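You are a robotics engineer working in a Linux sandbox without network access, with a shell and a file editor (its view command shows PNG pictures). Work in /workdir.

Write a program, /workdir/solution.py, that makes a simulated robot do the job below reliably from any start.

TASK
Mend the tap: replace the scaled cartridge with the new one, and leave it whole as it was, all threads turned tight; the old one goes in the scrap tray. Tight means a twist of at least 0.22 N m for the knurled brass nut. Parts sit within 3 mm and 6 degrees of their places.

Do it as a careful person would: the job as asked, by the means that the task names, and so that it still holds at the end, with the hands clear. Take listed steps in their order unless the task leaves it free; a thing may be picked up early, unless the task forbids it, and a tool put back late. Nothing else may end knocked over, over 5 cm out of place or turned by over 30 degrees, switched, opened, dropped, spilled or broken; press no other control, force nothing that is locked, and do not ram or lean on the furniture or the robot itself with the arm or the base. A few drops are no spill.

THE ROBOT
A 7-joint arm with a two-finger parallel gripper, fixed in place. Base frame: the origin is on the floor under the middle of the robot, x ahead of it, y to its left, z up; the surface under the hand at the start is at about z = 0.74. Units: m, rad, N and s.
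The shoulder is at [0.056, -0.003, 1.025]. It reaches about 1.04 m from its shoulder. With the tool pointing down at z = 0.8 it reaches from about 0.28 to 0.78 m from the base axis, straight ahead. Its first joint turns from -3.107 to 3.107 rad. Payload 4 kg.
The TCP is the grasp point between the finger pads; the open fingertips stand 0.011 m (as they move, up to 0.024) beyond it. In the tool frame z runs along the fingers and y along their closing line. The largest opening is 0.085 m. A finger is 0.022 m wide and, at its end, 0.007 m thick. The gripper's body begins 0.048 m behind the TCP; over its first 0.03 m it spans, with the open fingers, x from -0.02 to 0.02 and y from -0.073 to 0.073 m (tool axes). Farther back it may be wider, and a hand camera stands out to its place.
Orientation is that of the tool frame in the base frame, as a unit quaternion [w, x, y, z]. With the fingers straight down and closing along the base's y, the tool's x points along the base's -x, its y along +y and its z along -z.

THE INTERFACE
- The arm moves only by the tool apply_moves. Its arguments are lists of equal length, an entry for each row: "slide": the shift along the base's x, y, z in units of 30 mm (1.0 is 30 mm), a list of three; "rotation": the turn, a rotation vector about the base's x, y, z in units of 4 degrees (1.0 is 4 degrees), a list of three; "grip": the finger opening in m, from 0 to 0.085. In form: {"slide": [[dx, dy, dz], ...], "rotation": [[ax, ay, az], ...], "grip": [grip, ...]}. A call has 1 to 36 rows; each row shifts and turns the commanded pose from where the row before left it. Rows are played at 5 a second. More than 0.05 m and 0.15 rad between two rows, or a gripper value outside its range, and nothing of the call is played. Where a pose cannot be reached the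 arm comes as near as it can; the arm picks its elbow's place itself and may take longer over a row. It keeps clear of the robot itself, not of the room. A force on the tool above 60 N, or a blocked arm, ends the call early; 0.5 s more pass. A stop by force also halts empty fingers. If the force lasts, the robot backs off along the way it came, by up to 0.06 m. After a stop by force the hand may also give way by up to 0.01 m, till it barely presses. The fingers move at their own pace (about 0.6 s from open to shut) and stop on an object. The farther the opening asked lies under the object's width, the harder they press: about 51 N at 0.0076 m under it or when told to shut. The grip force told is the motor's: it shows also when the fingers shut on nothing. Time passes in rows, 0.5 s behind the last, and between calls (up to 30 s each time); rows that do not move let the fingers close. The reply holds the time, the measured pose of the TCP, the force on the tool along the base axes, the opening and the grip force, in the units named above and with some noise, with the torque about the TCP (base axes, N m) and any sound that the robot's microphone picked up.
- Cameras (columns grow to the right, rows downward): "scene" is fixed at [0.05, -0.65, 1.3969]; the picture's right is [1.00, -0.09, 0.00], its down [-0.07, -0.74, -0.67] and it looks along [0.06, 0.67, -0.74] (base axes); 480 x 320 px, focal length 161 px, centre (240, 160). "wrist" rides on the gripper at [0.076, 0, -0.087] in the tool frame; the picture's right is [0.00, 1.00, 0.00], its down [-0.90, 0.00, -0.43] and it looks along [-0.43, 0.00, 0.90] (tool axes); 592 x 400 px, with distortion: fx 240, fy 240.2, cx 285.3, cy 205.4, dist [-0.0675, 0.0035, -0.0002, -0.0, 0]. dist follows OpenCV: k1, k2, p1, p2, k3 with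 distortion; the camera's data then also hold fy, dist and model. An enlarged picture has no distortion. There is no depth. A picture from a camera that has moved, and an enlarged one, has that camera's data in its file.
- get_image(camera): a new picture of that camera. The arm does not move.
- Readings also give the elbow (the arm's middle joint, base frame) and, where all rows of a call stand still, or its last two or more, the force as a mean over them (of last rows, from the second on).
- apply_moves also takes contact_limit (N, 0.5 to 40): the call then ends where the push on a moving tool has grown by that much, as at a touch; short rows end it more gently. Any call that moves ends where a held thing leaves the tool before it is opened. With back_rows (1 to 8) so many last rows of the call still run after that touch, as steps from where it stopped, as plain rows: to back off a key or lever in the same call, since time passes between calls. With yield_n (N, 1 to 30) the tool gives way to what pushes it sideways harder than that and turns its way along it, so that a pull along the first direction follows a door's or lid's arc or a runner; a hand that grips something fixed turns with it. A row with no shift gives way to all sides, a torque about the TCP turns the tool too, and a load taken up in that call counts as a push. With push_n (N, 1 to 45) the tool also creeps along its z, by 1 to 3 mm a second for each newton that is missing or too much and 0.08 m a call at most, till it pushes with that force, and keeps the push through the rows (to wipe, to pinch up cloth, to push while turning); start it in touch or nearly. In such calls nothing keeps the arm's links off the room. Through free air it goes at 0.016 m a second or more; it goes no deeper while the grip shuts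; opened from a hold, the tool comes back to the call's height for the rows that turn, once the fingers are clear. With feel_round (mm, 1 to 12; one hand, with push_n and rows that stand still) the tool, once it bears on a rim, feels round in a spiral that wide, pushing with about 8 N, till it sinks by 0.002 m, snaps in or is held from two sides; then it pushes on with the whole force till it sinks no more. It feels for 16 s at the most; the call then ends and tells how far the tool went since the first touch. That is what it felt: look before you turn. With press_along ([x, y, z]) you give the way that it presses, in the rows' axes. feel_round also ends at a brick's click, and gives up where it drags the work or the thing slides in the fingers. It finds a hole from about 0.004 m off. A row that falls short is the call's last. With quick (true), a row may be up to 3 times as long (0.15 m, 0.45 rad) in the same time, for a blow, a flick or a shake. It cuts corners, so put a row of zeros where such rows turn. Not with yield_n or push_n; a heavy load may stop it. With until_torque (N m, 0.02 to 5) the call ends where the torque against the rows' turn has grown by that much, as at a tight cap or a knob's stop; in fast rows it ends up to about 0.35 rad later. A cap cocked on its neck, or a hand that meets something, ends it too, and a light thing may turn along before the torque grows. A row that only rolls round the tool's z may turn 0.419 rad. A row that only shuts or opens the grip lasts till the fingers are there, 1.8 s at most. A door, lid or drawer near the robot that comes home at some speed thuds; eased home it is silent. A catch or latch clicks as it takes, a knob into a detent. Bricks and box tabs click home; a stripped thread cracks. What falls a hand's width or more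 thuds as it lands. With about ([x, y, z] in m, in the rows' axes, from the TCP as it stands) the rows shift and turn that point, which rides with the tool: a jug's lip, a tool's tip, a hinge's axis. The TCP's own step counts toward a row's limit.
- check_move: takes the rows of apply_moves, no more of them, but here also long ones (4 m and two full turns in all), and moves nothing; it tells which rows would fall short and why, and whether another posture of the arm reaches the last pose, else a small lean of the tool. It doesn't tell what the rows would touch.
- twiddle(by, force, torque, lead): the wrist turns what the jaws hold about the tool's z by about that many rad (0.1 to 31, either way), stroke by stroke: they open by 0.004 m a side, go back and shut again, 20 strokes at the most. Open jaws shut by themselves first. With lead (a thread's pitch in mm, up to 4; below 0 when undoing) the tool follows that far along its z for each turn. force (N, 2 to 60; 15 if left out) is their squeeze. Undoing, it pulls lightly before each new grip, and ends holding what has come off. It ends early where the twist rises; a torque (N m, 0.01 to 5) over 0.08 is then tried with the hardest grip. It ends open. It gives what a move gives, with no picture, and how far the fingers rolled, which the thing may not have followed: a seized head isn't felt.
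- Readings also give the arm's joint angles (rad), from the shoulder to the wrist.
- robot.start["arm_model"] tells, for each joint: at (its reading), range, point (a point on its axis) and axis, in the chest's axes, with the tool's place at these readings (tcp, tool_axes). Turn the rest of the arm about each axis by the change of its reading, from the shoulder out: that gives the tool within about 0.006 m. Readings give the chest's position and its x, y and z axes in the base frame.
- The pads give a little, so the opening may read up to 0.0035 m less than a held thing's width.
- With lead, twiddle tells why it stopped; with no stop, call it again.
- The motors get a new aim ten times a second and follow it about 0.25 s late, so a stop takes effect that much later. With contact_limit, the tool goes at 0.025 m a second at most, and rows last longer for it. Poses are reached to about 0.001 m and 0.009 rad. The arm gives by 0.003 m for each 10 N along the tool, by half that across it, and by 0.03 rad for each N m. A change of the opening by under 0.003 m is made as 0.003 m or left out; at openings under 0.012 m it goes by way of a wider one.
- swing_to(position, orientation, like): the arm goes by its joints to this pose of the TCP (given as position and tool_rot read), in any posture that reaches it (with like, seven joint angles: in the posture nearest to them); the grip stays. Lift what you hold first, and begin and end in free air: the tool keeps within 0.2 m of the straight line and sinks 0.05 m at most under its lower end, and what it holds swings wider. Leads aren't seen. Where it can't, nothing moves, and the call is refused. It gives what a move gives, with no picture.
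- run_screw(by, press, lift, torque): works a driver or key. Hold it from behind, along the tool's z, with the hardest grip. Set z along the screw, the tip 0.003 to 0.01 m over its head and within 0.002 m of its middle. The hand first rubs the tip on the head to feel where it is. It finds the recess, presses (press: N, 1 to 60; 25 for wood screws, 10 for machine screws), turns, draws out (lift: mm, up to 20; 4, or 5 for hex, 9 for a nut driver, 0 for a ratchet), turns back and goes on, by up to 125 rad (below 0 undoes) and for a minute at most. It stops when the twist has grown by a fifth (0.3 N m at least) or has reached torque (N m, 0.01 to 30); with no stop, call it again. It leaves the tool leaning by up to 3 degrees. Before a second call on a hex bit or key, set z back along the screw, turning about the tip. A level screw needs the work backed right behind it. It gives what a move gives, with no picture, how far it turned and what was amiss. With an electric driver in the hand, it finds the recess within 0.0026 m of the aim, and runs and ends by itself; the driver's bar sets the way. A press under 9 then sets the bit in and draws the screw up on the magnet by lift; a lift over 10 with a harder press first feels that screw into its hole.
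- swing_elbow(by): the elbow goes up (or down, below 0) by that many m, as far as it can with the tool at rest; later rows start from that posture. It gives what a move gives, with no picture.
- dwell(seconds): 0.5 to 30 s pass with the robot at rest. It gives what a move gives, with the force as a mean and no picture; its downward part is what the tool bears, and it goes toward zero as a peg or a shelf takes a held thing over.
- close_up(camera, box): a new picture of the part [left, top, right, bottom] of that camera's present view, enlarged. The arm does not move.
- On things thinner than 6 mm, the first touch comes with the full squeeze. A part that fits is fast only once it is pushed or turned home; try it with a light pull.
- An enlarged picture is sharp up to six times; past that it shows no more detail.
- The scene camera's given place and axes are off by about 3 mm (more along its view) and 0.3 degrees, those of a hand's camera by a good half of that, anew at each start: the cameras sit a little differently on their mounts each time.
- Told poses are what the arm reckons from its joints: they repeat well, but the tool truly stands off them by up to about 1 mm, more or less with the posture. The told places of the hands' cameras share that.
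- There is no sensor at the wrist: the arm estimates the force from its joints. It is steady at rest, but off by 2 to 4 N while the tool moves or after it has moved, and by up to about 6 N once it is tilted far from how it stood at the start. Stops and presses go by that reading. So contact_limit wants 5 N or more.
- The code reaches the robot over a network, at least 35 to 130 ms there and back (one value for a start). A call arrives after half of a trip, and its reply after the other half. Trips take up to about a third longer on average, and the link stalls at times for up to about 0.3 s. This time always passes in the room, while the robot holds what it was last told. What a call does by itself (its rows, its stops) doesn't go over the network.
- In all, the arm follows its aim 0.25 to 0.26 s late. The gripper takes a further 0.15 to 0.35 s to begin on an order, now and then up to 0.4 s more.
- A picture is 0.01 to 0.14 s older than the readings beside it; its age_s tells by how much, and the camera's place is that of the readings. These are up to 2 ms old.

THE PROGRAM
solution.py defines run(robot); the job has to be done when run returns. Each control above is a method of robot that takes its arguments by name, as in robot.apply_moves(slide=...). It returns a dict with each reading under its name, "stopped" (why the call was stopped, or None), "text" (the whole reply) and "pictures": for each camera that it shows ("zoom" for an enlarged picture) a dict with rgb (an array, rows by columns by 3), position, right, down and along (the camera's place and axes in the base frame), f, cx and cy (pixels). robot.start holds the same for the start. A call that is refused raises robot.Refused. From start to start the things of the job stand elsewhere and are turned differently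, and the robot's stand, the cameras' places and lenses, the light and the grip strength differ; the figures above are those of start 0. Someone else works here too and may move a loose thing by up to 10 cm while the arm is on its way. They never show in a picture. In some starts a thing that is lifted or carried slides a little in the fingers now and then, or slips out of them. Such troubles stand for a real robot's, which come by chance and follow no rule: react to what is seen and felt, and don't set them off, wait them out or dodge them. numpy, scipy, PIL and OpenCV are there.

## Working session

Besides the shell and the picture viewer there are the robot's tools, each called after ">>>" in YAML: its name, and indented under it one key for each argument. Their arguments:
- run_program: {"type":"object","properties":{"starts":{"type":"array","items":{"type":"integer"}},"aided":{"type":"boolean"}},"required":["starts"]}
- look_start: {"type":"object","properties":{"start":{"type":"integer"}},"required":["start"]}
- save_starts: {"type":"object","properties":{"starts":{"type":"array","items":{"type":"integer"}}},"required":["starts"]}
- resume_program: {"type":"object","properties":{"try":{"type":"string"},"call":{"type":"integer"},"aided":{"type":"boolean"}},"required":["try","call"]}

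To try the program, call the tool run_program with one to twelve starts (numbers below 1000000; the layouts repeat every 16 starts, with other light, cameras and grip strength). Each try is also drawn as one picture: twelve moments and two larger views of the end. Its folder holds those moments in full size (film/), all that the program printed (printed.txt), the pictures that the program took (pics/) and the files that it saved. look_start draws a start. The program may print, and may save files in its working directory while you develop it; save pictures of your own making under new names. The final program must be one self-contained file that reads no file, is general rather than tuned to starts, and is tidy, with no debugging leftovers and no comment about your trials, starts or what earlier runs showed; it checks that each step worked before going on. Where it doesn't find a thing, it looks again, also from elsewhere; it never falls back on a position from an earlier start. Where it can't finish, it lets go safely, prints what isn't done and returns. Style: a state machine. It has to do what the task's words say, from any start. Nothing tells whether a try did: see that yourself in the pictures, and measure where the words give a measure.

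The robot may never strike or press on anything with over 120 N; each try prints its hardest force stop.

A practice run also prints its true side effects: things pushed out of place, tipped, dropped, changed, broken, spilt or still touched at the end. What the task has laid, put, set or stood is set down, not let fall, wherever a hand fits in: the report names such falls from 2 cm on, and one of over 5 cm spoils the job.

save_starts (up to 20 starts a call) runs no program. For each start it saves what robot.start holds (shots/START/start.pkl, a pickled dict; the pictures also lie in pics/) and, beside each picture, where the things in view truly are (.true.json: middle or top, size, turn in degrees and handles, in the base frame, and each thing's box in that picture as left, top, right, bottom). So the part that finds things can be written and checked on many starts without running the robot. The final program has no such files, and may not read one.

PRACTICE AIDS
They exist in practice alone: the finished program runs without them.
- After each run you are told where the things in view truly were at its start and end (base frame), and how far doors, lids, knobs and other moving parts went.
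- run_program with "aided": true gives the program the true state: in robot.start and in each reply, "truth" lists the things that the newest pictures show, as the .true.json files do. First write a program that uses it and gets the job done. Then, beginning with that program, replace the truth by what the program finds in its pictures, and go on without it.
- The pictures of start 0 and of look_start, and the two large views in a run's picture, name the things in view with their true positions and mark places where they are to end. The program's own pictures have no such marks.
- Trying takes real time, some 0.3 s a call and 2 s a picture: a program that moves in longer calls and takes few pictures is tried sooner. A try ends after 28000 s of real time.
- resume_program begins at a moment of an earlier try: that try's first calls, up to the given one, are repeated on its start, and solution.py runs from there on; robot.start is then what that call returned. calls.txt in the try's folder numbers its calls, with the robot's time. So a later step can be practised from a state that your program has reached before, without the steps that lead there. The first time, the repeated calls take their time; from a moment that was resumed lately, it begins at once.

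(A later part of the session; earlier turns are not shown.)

View /workdir/pics/m.png

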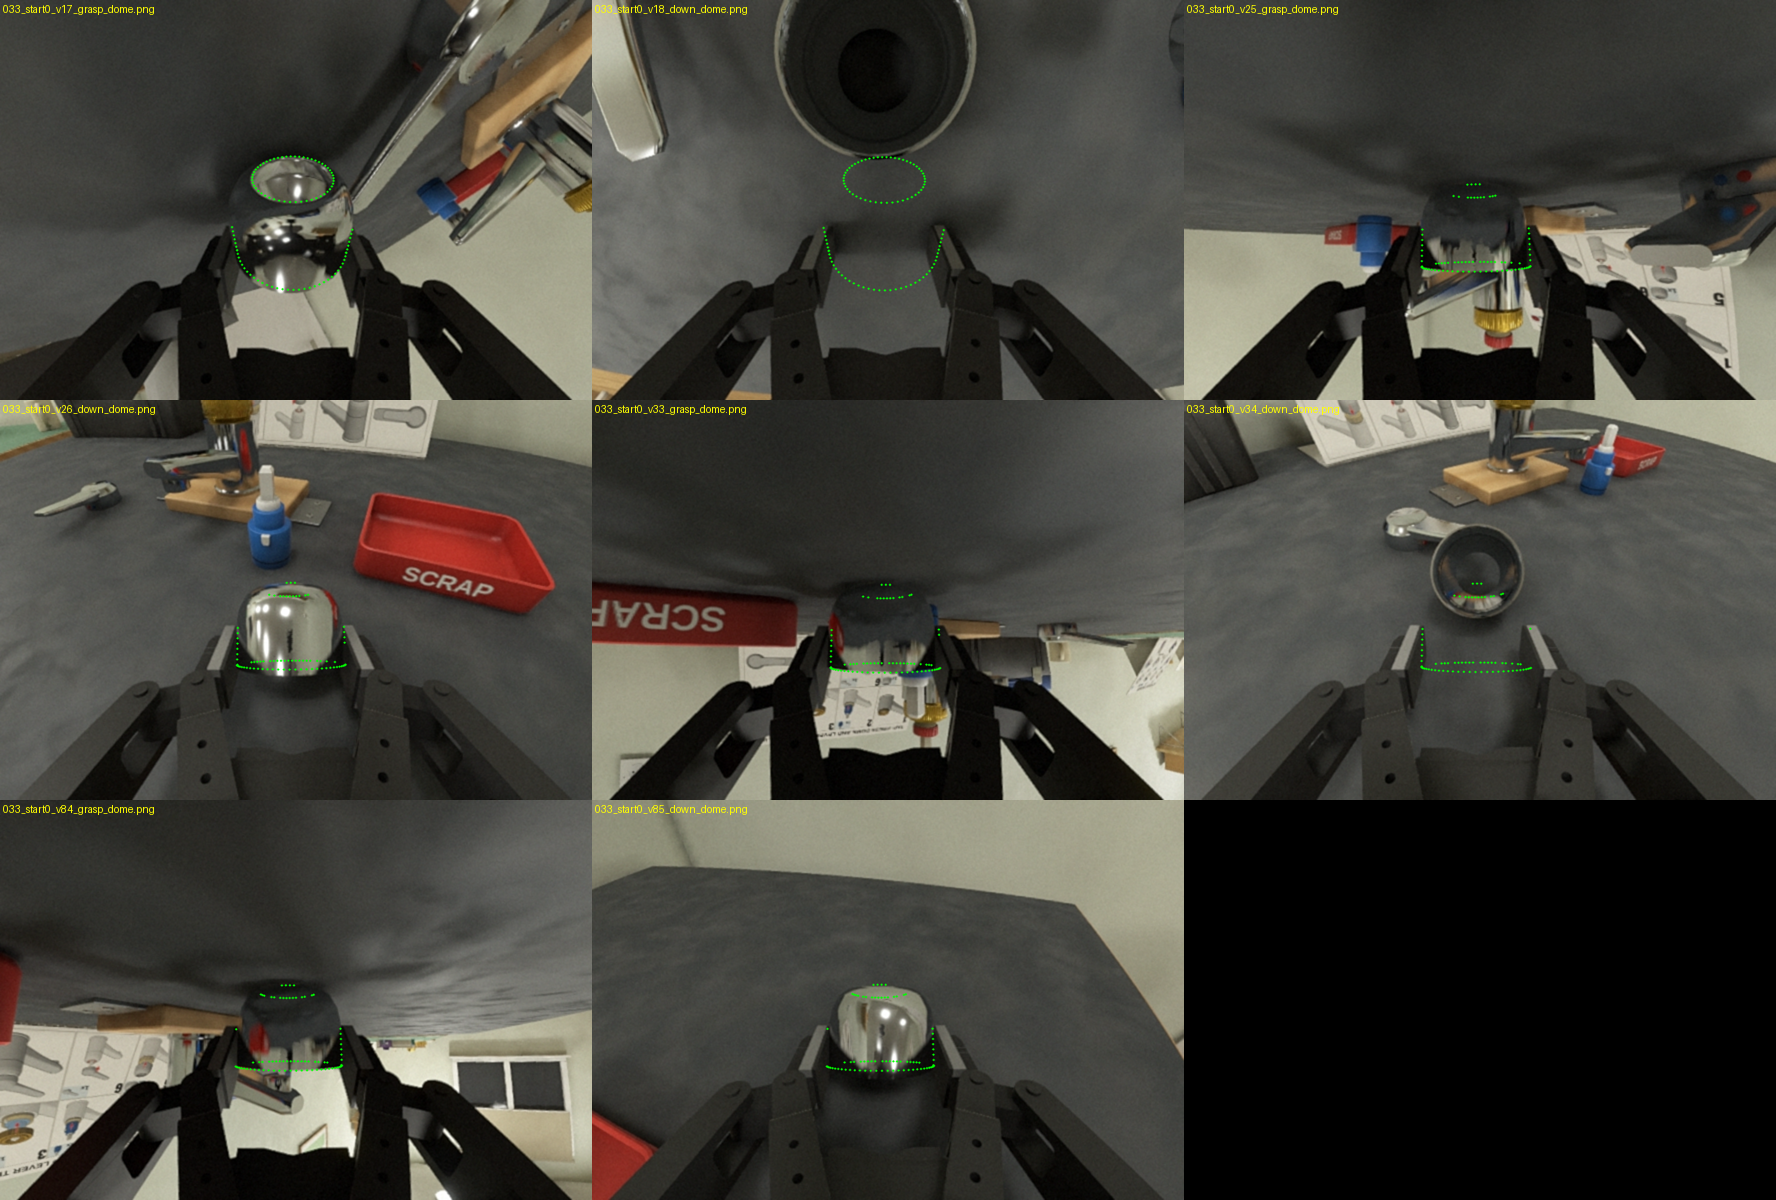

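```bash
cd /workdir && wc -l src/*.py dev/tail.py dev/inj.py && cat dev/build.sh && cat src/a_geom.py src/b_arm.py src/c_parts.py
```

```text
  104 src/a_geom.py
  197 src/b_arm.py
  171 src/c_parts.py
  292 src/d_vision.py
  131 src/e_find.py
  153 src/f_eyes.py
   99 src/f_grips.py
  660 src/g_job.py
   94 dev/tail.py
   24 dev/inj.py
 1925 total
#!/bin/bash
cd /workdir; cat src/[a-y]_*.py "$@" > solution.py; python3 -c "import ast;ast.parse(open('solution.py').read())" && python3 -m pyflakes solution.py 2>/dev/null | head; wc -l solution.py
"""Mend a mixer tap: strip it, swap the cartridge, and build it up again.

The hand camera finds each part by fitting an edge model of it, on the bench and again in the
fingers. The job is a state machine (class Job); each state checks its result and names the next.
Units are m, rad and N, except in the part drawings, which are in mm.
"""
import contextlib
import itertools
import math
from dataclasses import dataclass, field, replace
from functools import cached_property

import cv2
import numpy as np
from scipy import ndimage
from scipy.spatial.distance import cdist
from scipy.spatial.transform import Rotation

MM = 0.001
DEG = math.pi / 180
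BENCH = 0.74            # height of the work surface
WIDE_OPEN = 0.085
UP = np.array([0.0, 0.0, 1.0])


class Trouble(Exception):
    """A step has not worked."""


# ---------------------------------------------------------------------------- geometry

def turn(vector):
    return Rotation.from_rotvec(vector).as_matrix()


def heading(yaw):
    return np.array([math.cos(yaw), math.sin(yaw), 0.0])


def wrap(angle):
    return (angle + math.pi) % (2 * math.pi) - math.pi


def flat(vector):
    """Length of a vector as seen from above."""
    return math.hypot(vector[0], vector[1])


def at_height(point, z):
    return np.array([point[0], point[1], z])


def frame(origin, axes=np.eye(3)):
    pose = np.eye(4)
    pose[:3, :3], pose[:3, 3] = axes, origin
    return pose


def upright(origin, yaw=0.0):
    return frame(origin, turn(UP * yaw))


def carry(pose, points):
    """Points taken from a pose's own frame into the frame that the pose is given in."""
    return np.asarray(points) @ pose[:3, :3].T + pose[:3, 3]


def yaw_of(pose):
    return math.atan2(pose[1, 0], pose[0, 0])


def tilt_of(pose):
    return math.acos(np.clip(pose[2, 2], -1, 1))


def shifted(pose, way):
    return frame(way) @ pose


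def hand_axes(yaw, lean=0.0, roll=0.0):
    """Tool axes. The camera faces along yaw; with a positive lean the fingers point the other way,
    and the camera is on top. Without roll the closing line is level."""
    return Rotation.from_euler("ZXY", [yaw, roll, lean]).as_matrix() @ np.diag([-1.0, 1.0, -1.0])


def hand_angles(pose):
    """Yaw, lean and roll of the hand at this pose."""
    return np.array([math.atan2(-pose[0, 1], pose[1, 1]), math.atan2(pose[2, 0], -pose[2, 2]),
                     math.asin(np.clip(pose[2, 1], -1, 1))])


def hand_at(point, *angles):
    return frame(point, hand_axes(*angles))


def lean_of(hand):
    """How far the fingers point off straight down."""
    return math.pi - tilt_of(hand)


def fingertip(gap):
    """How far the fingertips stand beyond the TCP; they swing forward as they close."""
    return 0.057 * math.sqrt(1 - (gap / 0.114 - 0.087) ** 2) - 0.0319



# ---------------------------------------------------------------------------- the arm

SQUEEZE = 0.009         # under a part's width: the full grip, but no snap if the part slips
PAD_GIVE = 0.0035


class Arm:
    """Moves the hand from pose to pose, and keeps track of its aim and of what it holds."""

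    def __init__(self, robot):
        self.robot = robot
        self.reading = robot.start
        self.opening = WIDE_OPEN
        self.sounds = ""
        self.held = None    # pose of the held part in the tool frame
        self.width = 0.0    # and its width between the pads
        model = robot.start["arm_model"]
        joints = np.array(model["point"]) + robot.start["chest position"]
        self.shoulder = at_height(joints[0], joints[1][2])
        self.upper, self.fore = (np.linalg.norm(joints[k + 2] - joints[k]) for k in (1, 3))
        self.span = self.upper + self.fore - 0.008
        self.hand_length = np.linalg.norm(np.subtract(model["tcp"], model["point"][5]))
        self.aim = self.pose

    @property
    def pose(self):
        w, x, y, z = self.reading["tool_rot"]
        return frame(self.reading["position"], Rotation.from_quat([x, y, z, w]).as_matrix())

    @property
    def position(self):
        return np.array(self.reading["position"])

    @property
    def force(self):
        return np.array(self.reading["ft_force"])

    @property
    def gap(self):
        return self.reading["finger_gap"]

    @property
    def holds(self):
        return self.held is not None and self.gap > self.width - PAD_GIVE

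    def inward(self, point):
        """The yaw at which the camera faces the robot, and the wrist is in mid-range."""
        return math.atan2(point[1] - self.shoulder[1], point[0] - self.shoulder[0]) + math.pi

    def radius(self, point):
        return flat(np.asarray(point)[:2] - self.shoulder[:2])

    def wrist(self, hand):
        """Where the wrist is, from the shoulder."""
        return carry(hand, -UP * self.hand_length) - self.shoulder

    def reaches(self, hand):
        """Whether the arm gets the hand to this pose, with its elbow on top."""
        wrist = self.wrist(hand)
        way = np.linalg.norm(wrist)
        if not 0.32 < way < self.span or flat(wrist) < 0.22:
            return False
        slope = (math.asin(wrist[2] / way)
                 - math.acos((way ** 2 + self.fore ** 2 - self.upper ** 2) / (2 * way * self.fore)))
        forearm = at_height(wrist / flat(wrist) * math.cos(slope), math.sin(slope))
        twist = wrap(hand_angles(hand)[0] - self.inward(hand[:3, 3]))
        return forearm @ hand[:3, 2] > math.cos(112 * DEG) and abs(twist) < 160 * DEG

    def drawn_in(self, hand):
        """The pose, brought as far towards the robot as the arm's length asks."""
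        wrist = self.wrist(hand)
        beyond = flat(wrist) - math.sqrt(self.span ** 2 - wrist[2] ** 2)
        return shifted(hand, at_height(wrist, 0) / flat(wrist) * -max(beyond, 0))

    def call(self, control, **arguments):
        """Runs one of the robot's own routines, which leaves the aim where the hand is."""
        self.take(getattr(self.robot, control)(**arguments))
        self.aim = self.pose
        return self.reading["text"]

    def take(self, reading):
        self.reading = reading
        self.sounds += "".join(s for s in reading["text"].splitlines() if s.startswith("heard"))

    def settle(self):
        self.take(self.robot.dwell(seconds=0.6))

    def rows(self, path):
        steps = list(zip(path, path[1:]))
        return dict(slide=[((b[:3, 3] - a[:3, 3]) / 0.03).tolist() for a, b in steps],
                    rotation=[(Rotation.from_matrix(b[:3, :3] @ a[:3, :3].T).as_rotvec()
                               / (4 * DEG)).tolist() for a, b in steps],
                    grip=[self.opening] * len(steps))

    def play(self, poses, **options):
        """Sends the aim through these poses, one a row. Tells whether all rows ran."""
        for first in range(0, len(poses), 36):
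            path = [self.aim] + poses[first:first + 36]
            self.take(self.robot.apply_moves(**self.rows(path), **options))
            text = self.reading["text"]
            if not self.reading["stopped"] and "out of reach" not in text:
                self.aim = path[-1]
                continue
            way = path[-1][:3, 3] - path[0][:3, 3]
            if "on the row's line" in text and np.linalg.norm(way) > 0:
                share = (self.position - path[0][:3, 3]) @ way / (way @ way)
                self.aim = shifted(path[0], share * way)
            else:
                self.aim = self.pose
            if "left the tool" in text and self.held is not None:
                raise Trouble("the part has slipped out of the fingers")
            return False
        return True

    def way(self, start, end, step, swing=0.12):
        """Poses from one to another, in a straight line and without winding the wrist up."""
        joints = self.reading["joint angles"]
        wound = joints[6] + joints[4] * math.cos(joints[5]) if start is self.aim else 0.0
        first, last = hand_angles(start), hand_angles(end)
        for angles, pose, twist in ((first, start, wound), (last, end, 0.0)):
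            middle = self.inward(pose[:3, 3]) + twist
            angles[0] = middle + wrap(angles[0] - middle)
        line = end[:3, 3] - start[:3, 3]
        rows = math.ceil(max(1, np.linalg.norm(line) / step, np.abs(last - first).sum() / swing))
        return [hand_at(start[:3, 3] + share * line, *(first + share * (last - first)))
                for share in np.arange(1, rows + 1) / rows]

    def gets_through(self, poses):
        """Whether the arm, from how it stands, can go through these poses one after the other."""
        path = [self.aim]
        for pose in poses:
            path += self.way(path[-1], pose, 0.12, 0.4)
        return len(path) < 38 and "every row is in reach" in self.robot.check_move(**self.rows(path))["text"]

    def move(self, hand, step=0.03, **options):
        """Moves through free air, and makes sure that the hand has arrived."""
        for _ in range(3):
            ran = self.play(self.way(self.aim, hand, step), **options)
            if not ran and "force" in (self.reading["stopped"] or ""):
                raise Trouble("the hand has met something")
            askew = Rotation.from_matrix(self.pose[:3, :3] @ hand[:3, :3].T).magnitude()
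            if np.linalg.norm(self.position - hand[:3, 3]) < 3 * MM and askew < 1.5 * DEG:
                return
            self.aim = self.pose
        raise Trouble("the hand cannot get to where it has to go")

    def trim(self, hand):
        """Sets the aim off a pose by as much as the hand falls short of it."""
        for _ in range(3):
            self.settle()
            short = hand[:3, 3] - self.position
            if flat(short) < 0.35 * MM:
                return
            self.shift(at_height(short, 0))

    def shift(self, way, step=0.002, rest=0, **options):
        """Shifts the aim in a straight line, whatever the hand is up against."""
        rows = max(1, math.ceil(np.linalg.norm(way) / step))
        poses = [shifted(self.aim, np.multiply(way, (k + 1) / rows)) for k in range(rows)]
        return self.play(poses + poses[-1:] * rest, **options)

    def fingers(self, opening):
        self.opening = min(opening, WIDE_OPEN)
        self.shift(np.zeros(3), rest=1)

    def grasp(self, pose, width):
        """Shuts the fingers on a part at this pose; their opening tells whether they have it."""
        self.fingers(max(0.0, width - SQUEEZE))
        if -PAD_GIVE < self.gap - width < 0.005:
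            self.held, self.width = np.linalg.inv(self.pose) @ pose, width
        return self.holds

    def touch_down(self, depth):
        """Lowers the hand till it bears on something; tells whether it did."""
        return not self.shift(-UP * depth, contact_limit=6)

    def unload(self):
        """Takes the aim back to where the hand is, so that it neither pushes nor pulls."""
        self.shift(self.position - self.aim[:3, 3], step=0.004)

    def square_up(self, hand):
        """Swings the hand to a pose, and the arm into its plain posture with the elbow on top."""
        x, y, z, w = Rotation.from_matrix(hand[:3, :3]).as_quat()
        self.call("swing_to", position=hand[:3, 3].tolist(), orientation=[w, x, y, z],
                  like=[wrap(self.inward(hand[:3, 3]) - math.pi), 0.2, 0, 1.4, 0, 1.5, 0])

    def elbow_is(self, out):
        """With the elbow out to the side the arm pulls hardest; otherwise the elbow is on top."""
        swung = abs(self.reading["joint angles"][2])
        return swung > 1.1 if out else swung < 0.45

    def swing_elbow(self, out):
        for _ in range(8):
            if not self.elbow_is(out):
                self.call("swing_elbow", by=-0.035 if out else 0.3)

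# ---------------------------------------------------------------------------- the parts

@dataclass(eq=False)
class Part:
    """A part as drawn (mm, z up from its foot, x to its key or handle), and where it is now."""
    name: str
    colour: str
    profile: list       # (z, inner radius, outer radius) of its turned body
    circles: list       # (radius, z) of its round edges
    face: tuple         # (radius, z) of a circle on its top that has its colour
    width: float        # between the pads
    hold: float         # height of the fingertips as they hold it
    seat: float         # height of its foot over the bench when it is fitted
    hollows: list = field(default_factory=list)  # round edges that show only from below
    lines: list = field(default_factory=list)    # straight edges, by their ends
    barrels: list = field(default_factory=list)  # (radius, z from, z to) of round walls, widest first
    handle: tuple = ()                           # (x, z) of the end of its handle
    keyed: bool = False                          # it has a key and is held by its square stem
    reversible: bool = False                     # it is the same either way up
    crown: float = 0.0                           # opening at which the fingertips bear on its top
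    entry: float = 0.0                           # how far over its seat it rests till driven home
    tight: bool = False                          # it takes a strong pull to get it off
    place: str = "tap"                           # tap, hand, bench, tray, lost or fallen
    pose: np.ndarray = None

    @property
    def height(self):
        return self.profile[-1][0] * MM

    @property
    def radius(self):
        return max(outer for _, _, outer in self.profile) * MM

    @property
    def length(self):
        """How far it stands out from its axis, along x."""
        return self.handle[0] * MM if self.handle else self.radius

    @property
    def steady(self):
        """A tilt from which it is sure to fall back onto its foot."""
        tipping = math.atan2(self.radius, 0.6 * self.height)
        return max(tipping / 2, tipping - 22 * DEG)

    @cached_property
    def skin(self):
        """Points all over its outside."""
        return np.vstack([circle(outer, z)[0][::2] for z, _, outer in self.profile]
                         + [segment(*ends)[0] for ends in self.lines])

    def posts(self, pose):
        """The room that it takes up at this pose, as upright posts (x, y, radius, top)."""
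        discs = [(0, z, outer) for z, _, outer in self.profile]
        if self.handle:
            discs += [(x, self.handle[1], 13) for x in np.linspace(35, self.handle[0] - 10, 4)]
        x, z, radii = np.array(discs, float).T * MM
        tops = carry(pose, np.c_[x, 0 * x, z])
        return np.c_[tops[:, :2], radii, tops[:, 2] + radii * math.sin(tilt_of(pose))]

    def pinches(self):
        """Where the pads can take it, as (frame, half length, width): the fingers close along the
        frame's y, and each pad touches along its z."""
        r, low, high = np.array(self.barrels[0]) * MM
        for yaw in np.arange(0, 360, 15) * DEG:
            if not self.handle or abs(math.cos(yaw)) > 0.6:
                yield upright(UP * (low + high) / 2, yaw), (high - low) / 2, 2 * r
        if self.handle:
            for side in (-1, 1):
                yield frame(UP * self.height / 2, turn([side * math.pi / 2, 0, 0])), 0.012, self.height

    def contains(self, points):
        z, inner, outer = np.array(self.profile, float).T * MM
        r, h = np.hypot(points[..., 0], points[..., 1]), points[..., 2]
        film = 0.3 * MM
        return ((h > film) & (h < z[-1] - film) & (r > np.interp(h, z, inner) + film)
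                & (r < np.minimum(np.interp(h, z, outer), np.interp(h + film, z, outer)) - film))

    def edges(self, eye):
        """Points and tangents of the edges that show from a place in the part's own frame."""
        circles = self.circles + self.hollows if eye[2] < 0 else self.circles
        pieces = [circle(*c) for c in circles] + [segment(*ends) for ends in self.lines]
        for r, z0, z1 in self.barrels:
            if flat(eye) > 1.5 * r * MM:
                for side in (-1, 1):
                    rim = r * heading(math.atan2(eye[1], eye[0])
                                      + side * math.acos(r * MM / flat(eye)))
                    pieces.append(segment(at_height(rim, z0), at_height(rim, z1)))
        points, tangents = (np.vstack(column) for column in zip(*pieces))
        shown = ~self.contains(sight_lines(points, eye)).any(axis=1)
        return points[shown], tangents[shown]


def circle(r, z):
    a = np.linspace(0, 2 * math.pi, int(20 + 2 * r), endpoint=False)
    return (np.c_[r * np.cos(a), r * np.sin(a), np.full_like(a, z)] * MM,
            np.c_[-np.sin(a), np.cos(a), 0 * a])


def segment(a, b):
    a, b = np.array(a, float), np.array(b, float)
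    length = np.linalg.norm(b - a)
    count = int(3 + length / 4)
    share = (np.arange(count)[:, None] + 0.7) / (count + 0.4)
    return (a + share * (b - a)) * MM, np.tile((b - a) / length, (count, 1))


def mirrored(lines):
    return lines + [tuple((x, -y, z) for x, y, z in ends) for ends in lines]


def sight_lines(points, eye):
    """Samples along the way from each point to the eye."""
    way = eye - points
    way /= np.linalg.norm(way, axis=1, keepdims=True)
    return points[:, None] + way[:, None] * np.geomspace(1, 90, 36)[:, None] * MM


KEY_TOP = 34.5


def cartridge(name, colour, place):
    return Part(name, colour, face=(15, 35.7), width=9, hold=58, seat=68, keyed=True,
                entry=26, tight=True, place=place,
                profile=[(0, -1, 17.5), (35.6, -1, 17.5), (35.7, -1, 12.3), (49.5, -1, 12.3),
                         (49.6, -1, 9), (55.8, -1, 9), (55.9, -1, 5.5), (78, -1, 5.5)],
                circles=[(17.4, 0.3), (17.4, 35.4), (12.2, 49.3), (9, 49.8)],
                barrels=[(17.5, 6, 34), (12.3, 37, 48), (5.5, 58, 76)],
                lines=mirrored([((18, 3, KEY_TOP), (20.8, 3, KEY_TOP)),
                                ((20.8, 3, 29), (20.8, 3, KEY_TOP))]))


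def tap_parts():
    """The parts in the order in which they come off, and the new cartridge."""
    lever = Part("lever", "chrome", face=(10, 22), width=46.6, hold=1.5, seat=130, handle=(90, 33),
                 entry=3, tight=True,
                 profile=[(0, -1, 23.5), (14, -1, 23.5), (21.8, -1, 17.8)],
                 circles=[(17.8, 21.8), (23.5, 0)], hollows=[(7.5, 0)], barrels=[(23.5, 1, 13)],
                 lines=mirrored([((22, 12.9, 18.5), (40, 11.6, 21)),
                                 ((42, 11.5, 21.5), (83, 10.3, 30))]))
    dome = Part("dome", "chrome", face=(19, 37), width=54, hold=3.5, seat=88,
                crown=31, entry=2, tight=True,
                profile=[(0, 25, 27), (21, 25, 27), (30, 22, 24.5), (38.3, 16, 17.5)],
                circles=[(16, 38.3), (27, 0)], hollows=[(25.1, 0)], barrels=[(27, 1, 20)])
    ring = Part("limit ring", "red", face=(11.7, 9), width=28, hold=1.5, seat=118,
                crown=20, reversible=True,
                profile=[(0, 9.5, 14), (9, 9.5, 14)],
                circles=[(9.5, 9), (13.9, 9), (9.5, 0), (14, 0)], barrels=[(14, 1, 8)])
    nut = Part("nut", "brass", face=(16, 18), width=48.6, hold=2, seat=92.3,
               crown=28, entry=5.5,
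               profile=[(0, 21.5, 24.5), (12, 21.5, 24.5), (12.1, 13.2, 24.5), (14.3, 13.2, 24.5),
                        (14.4, 13.2, 19), (18, 13.2, 19)],
               circles=[(13.2, 18), (19, 18), (24.5, 14.3), (24.6, 0)],
               hollows=[(22.8, 0), (13.2, 12)], barrels=[(24.5, 1, 13)])
    return (lever, dome, ring, nut, cartridge("old cartridge", "scale", "tap"),
            cartridge("new cartridge", "blue", "bench"))


BLOCK_TOP = 15.5
BLOCK = Part("block", "wood", face=(40, BLOCK_TOP), width=0, hold=0, seat=0, circles=[],
             profile=[(0, -1, 0), (BLOCK_TOP, -1, 0)],
             lines=mirrored([((-49.9, 74.7, BLOCK_TOP), (49.9, 74.7, BLOCK_TOP)),
                             ((-29.6, 109.6, 3), (29.6, 109.6, 3))]
                            + [((s * 49.9, 30, BLOCK_TOP), (s * 49.9, 74.7, BLOCK_TOP))
                               for s in (-1, 1)]
                            + [((s * 29.6, 83, 3), (s * 29.6, 109.6, 3)) for s in (-1, 1)]))
SPOUT_LENGTH, SPOUT_TOP = 0.115, 0.085
NECK_TOP, TAP_TOP = 0.10, 0.155
TRAY_SIZE, TRAY_FLOOR, TRAY_RIM = np.array([0.132, 0.102]), 0.004, 0.03
THREAD_PITCH = 1.5
```

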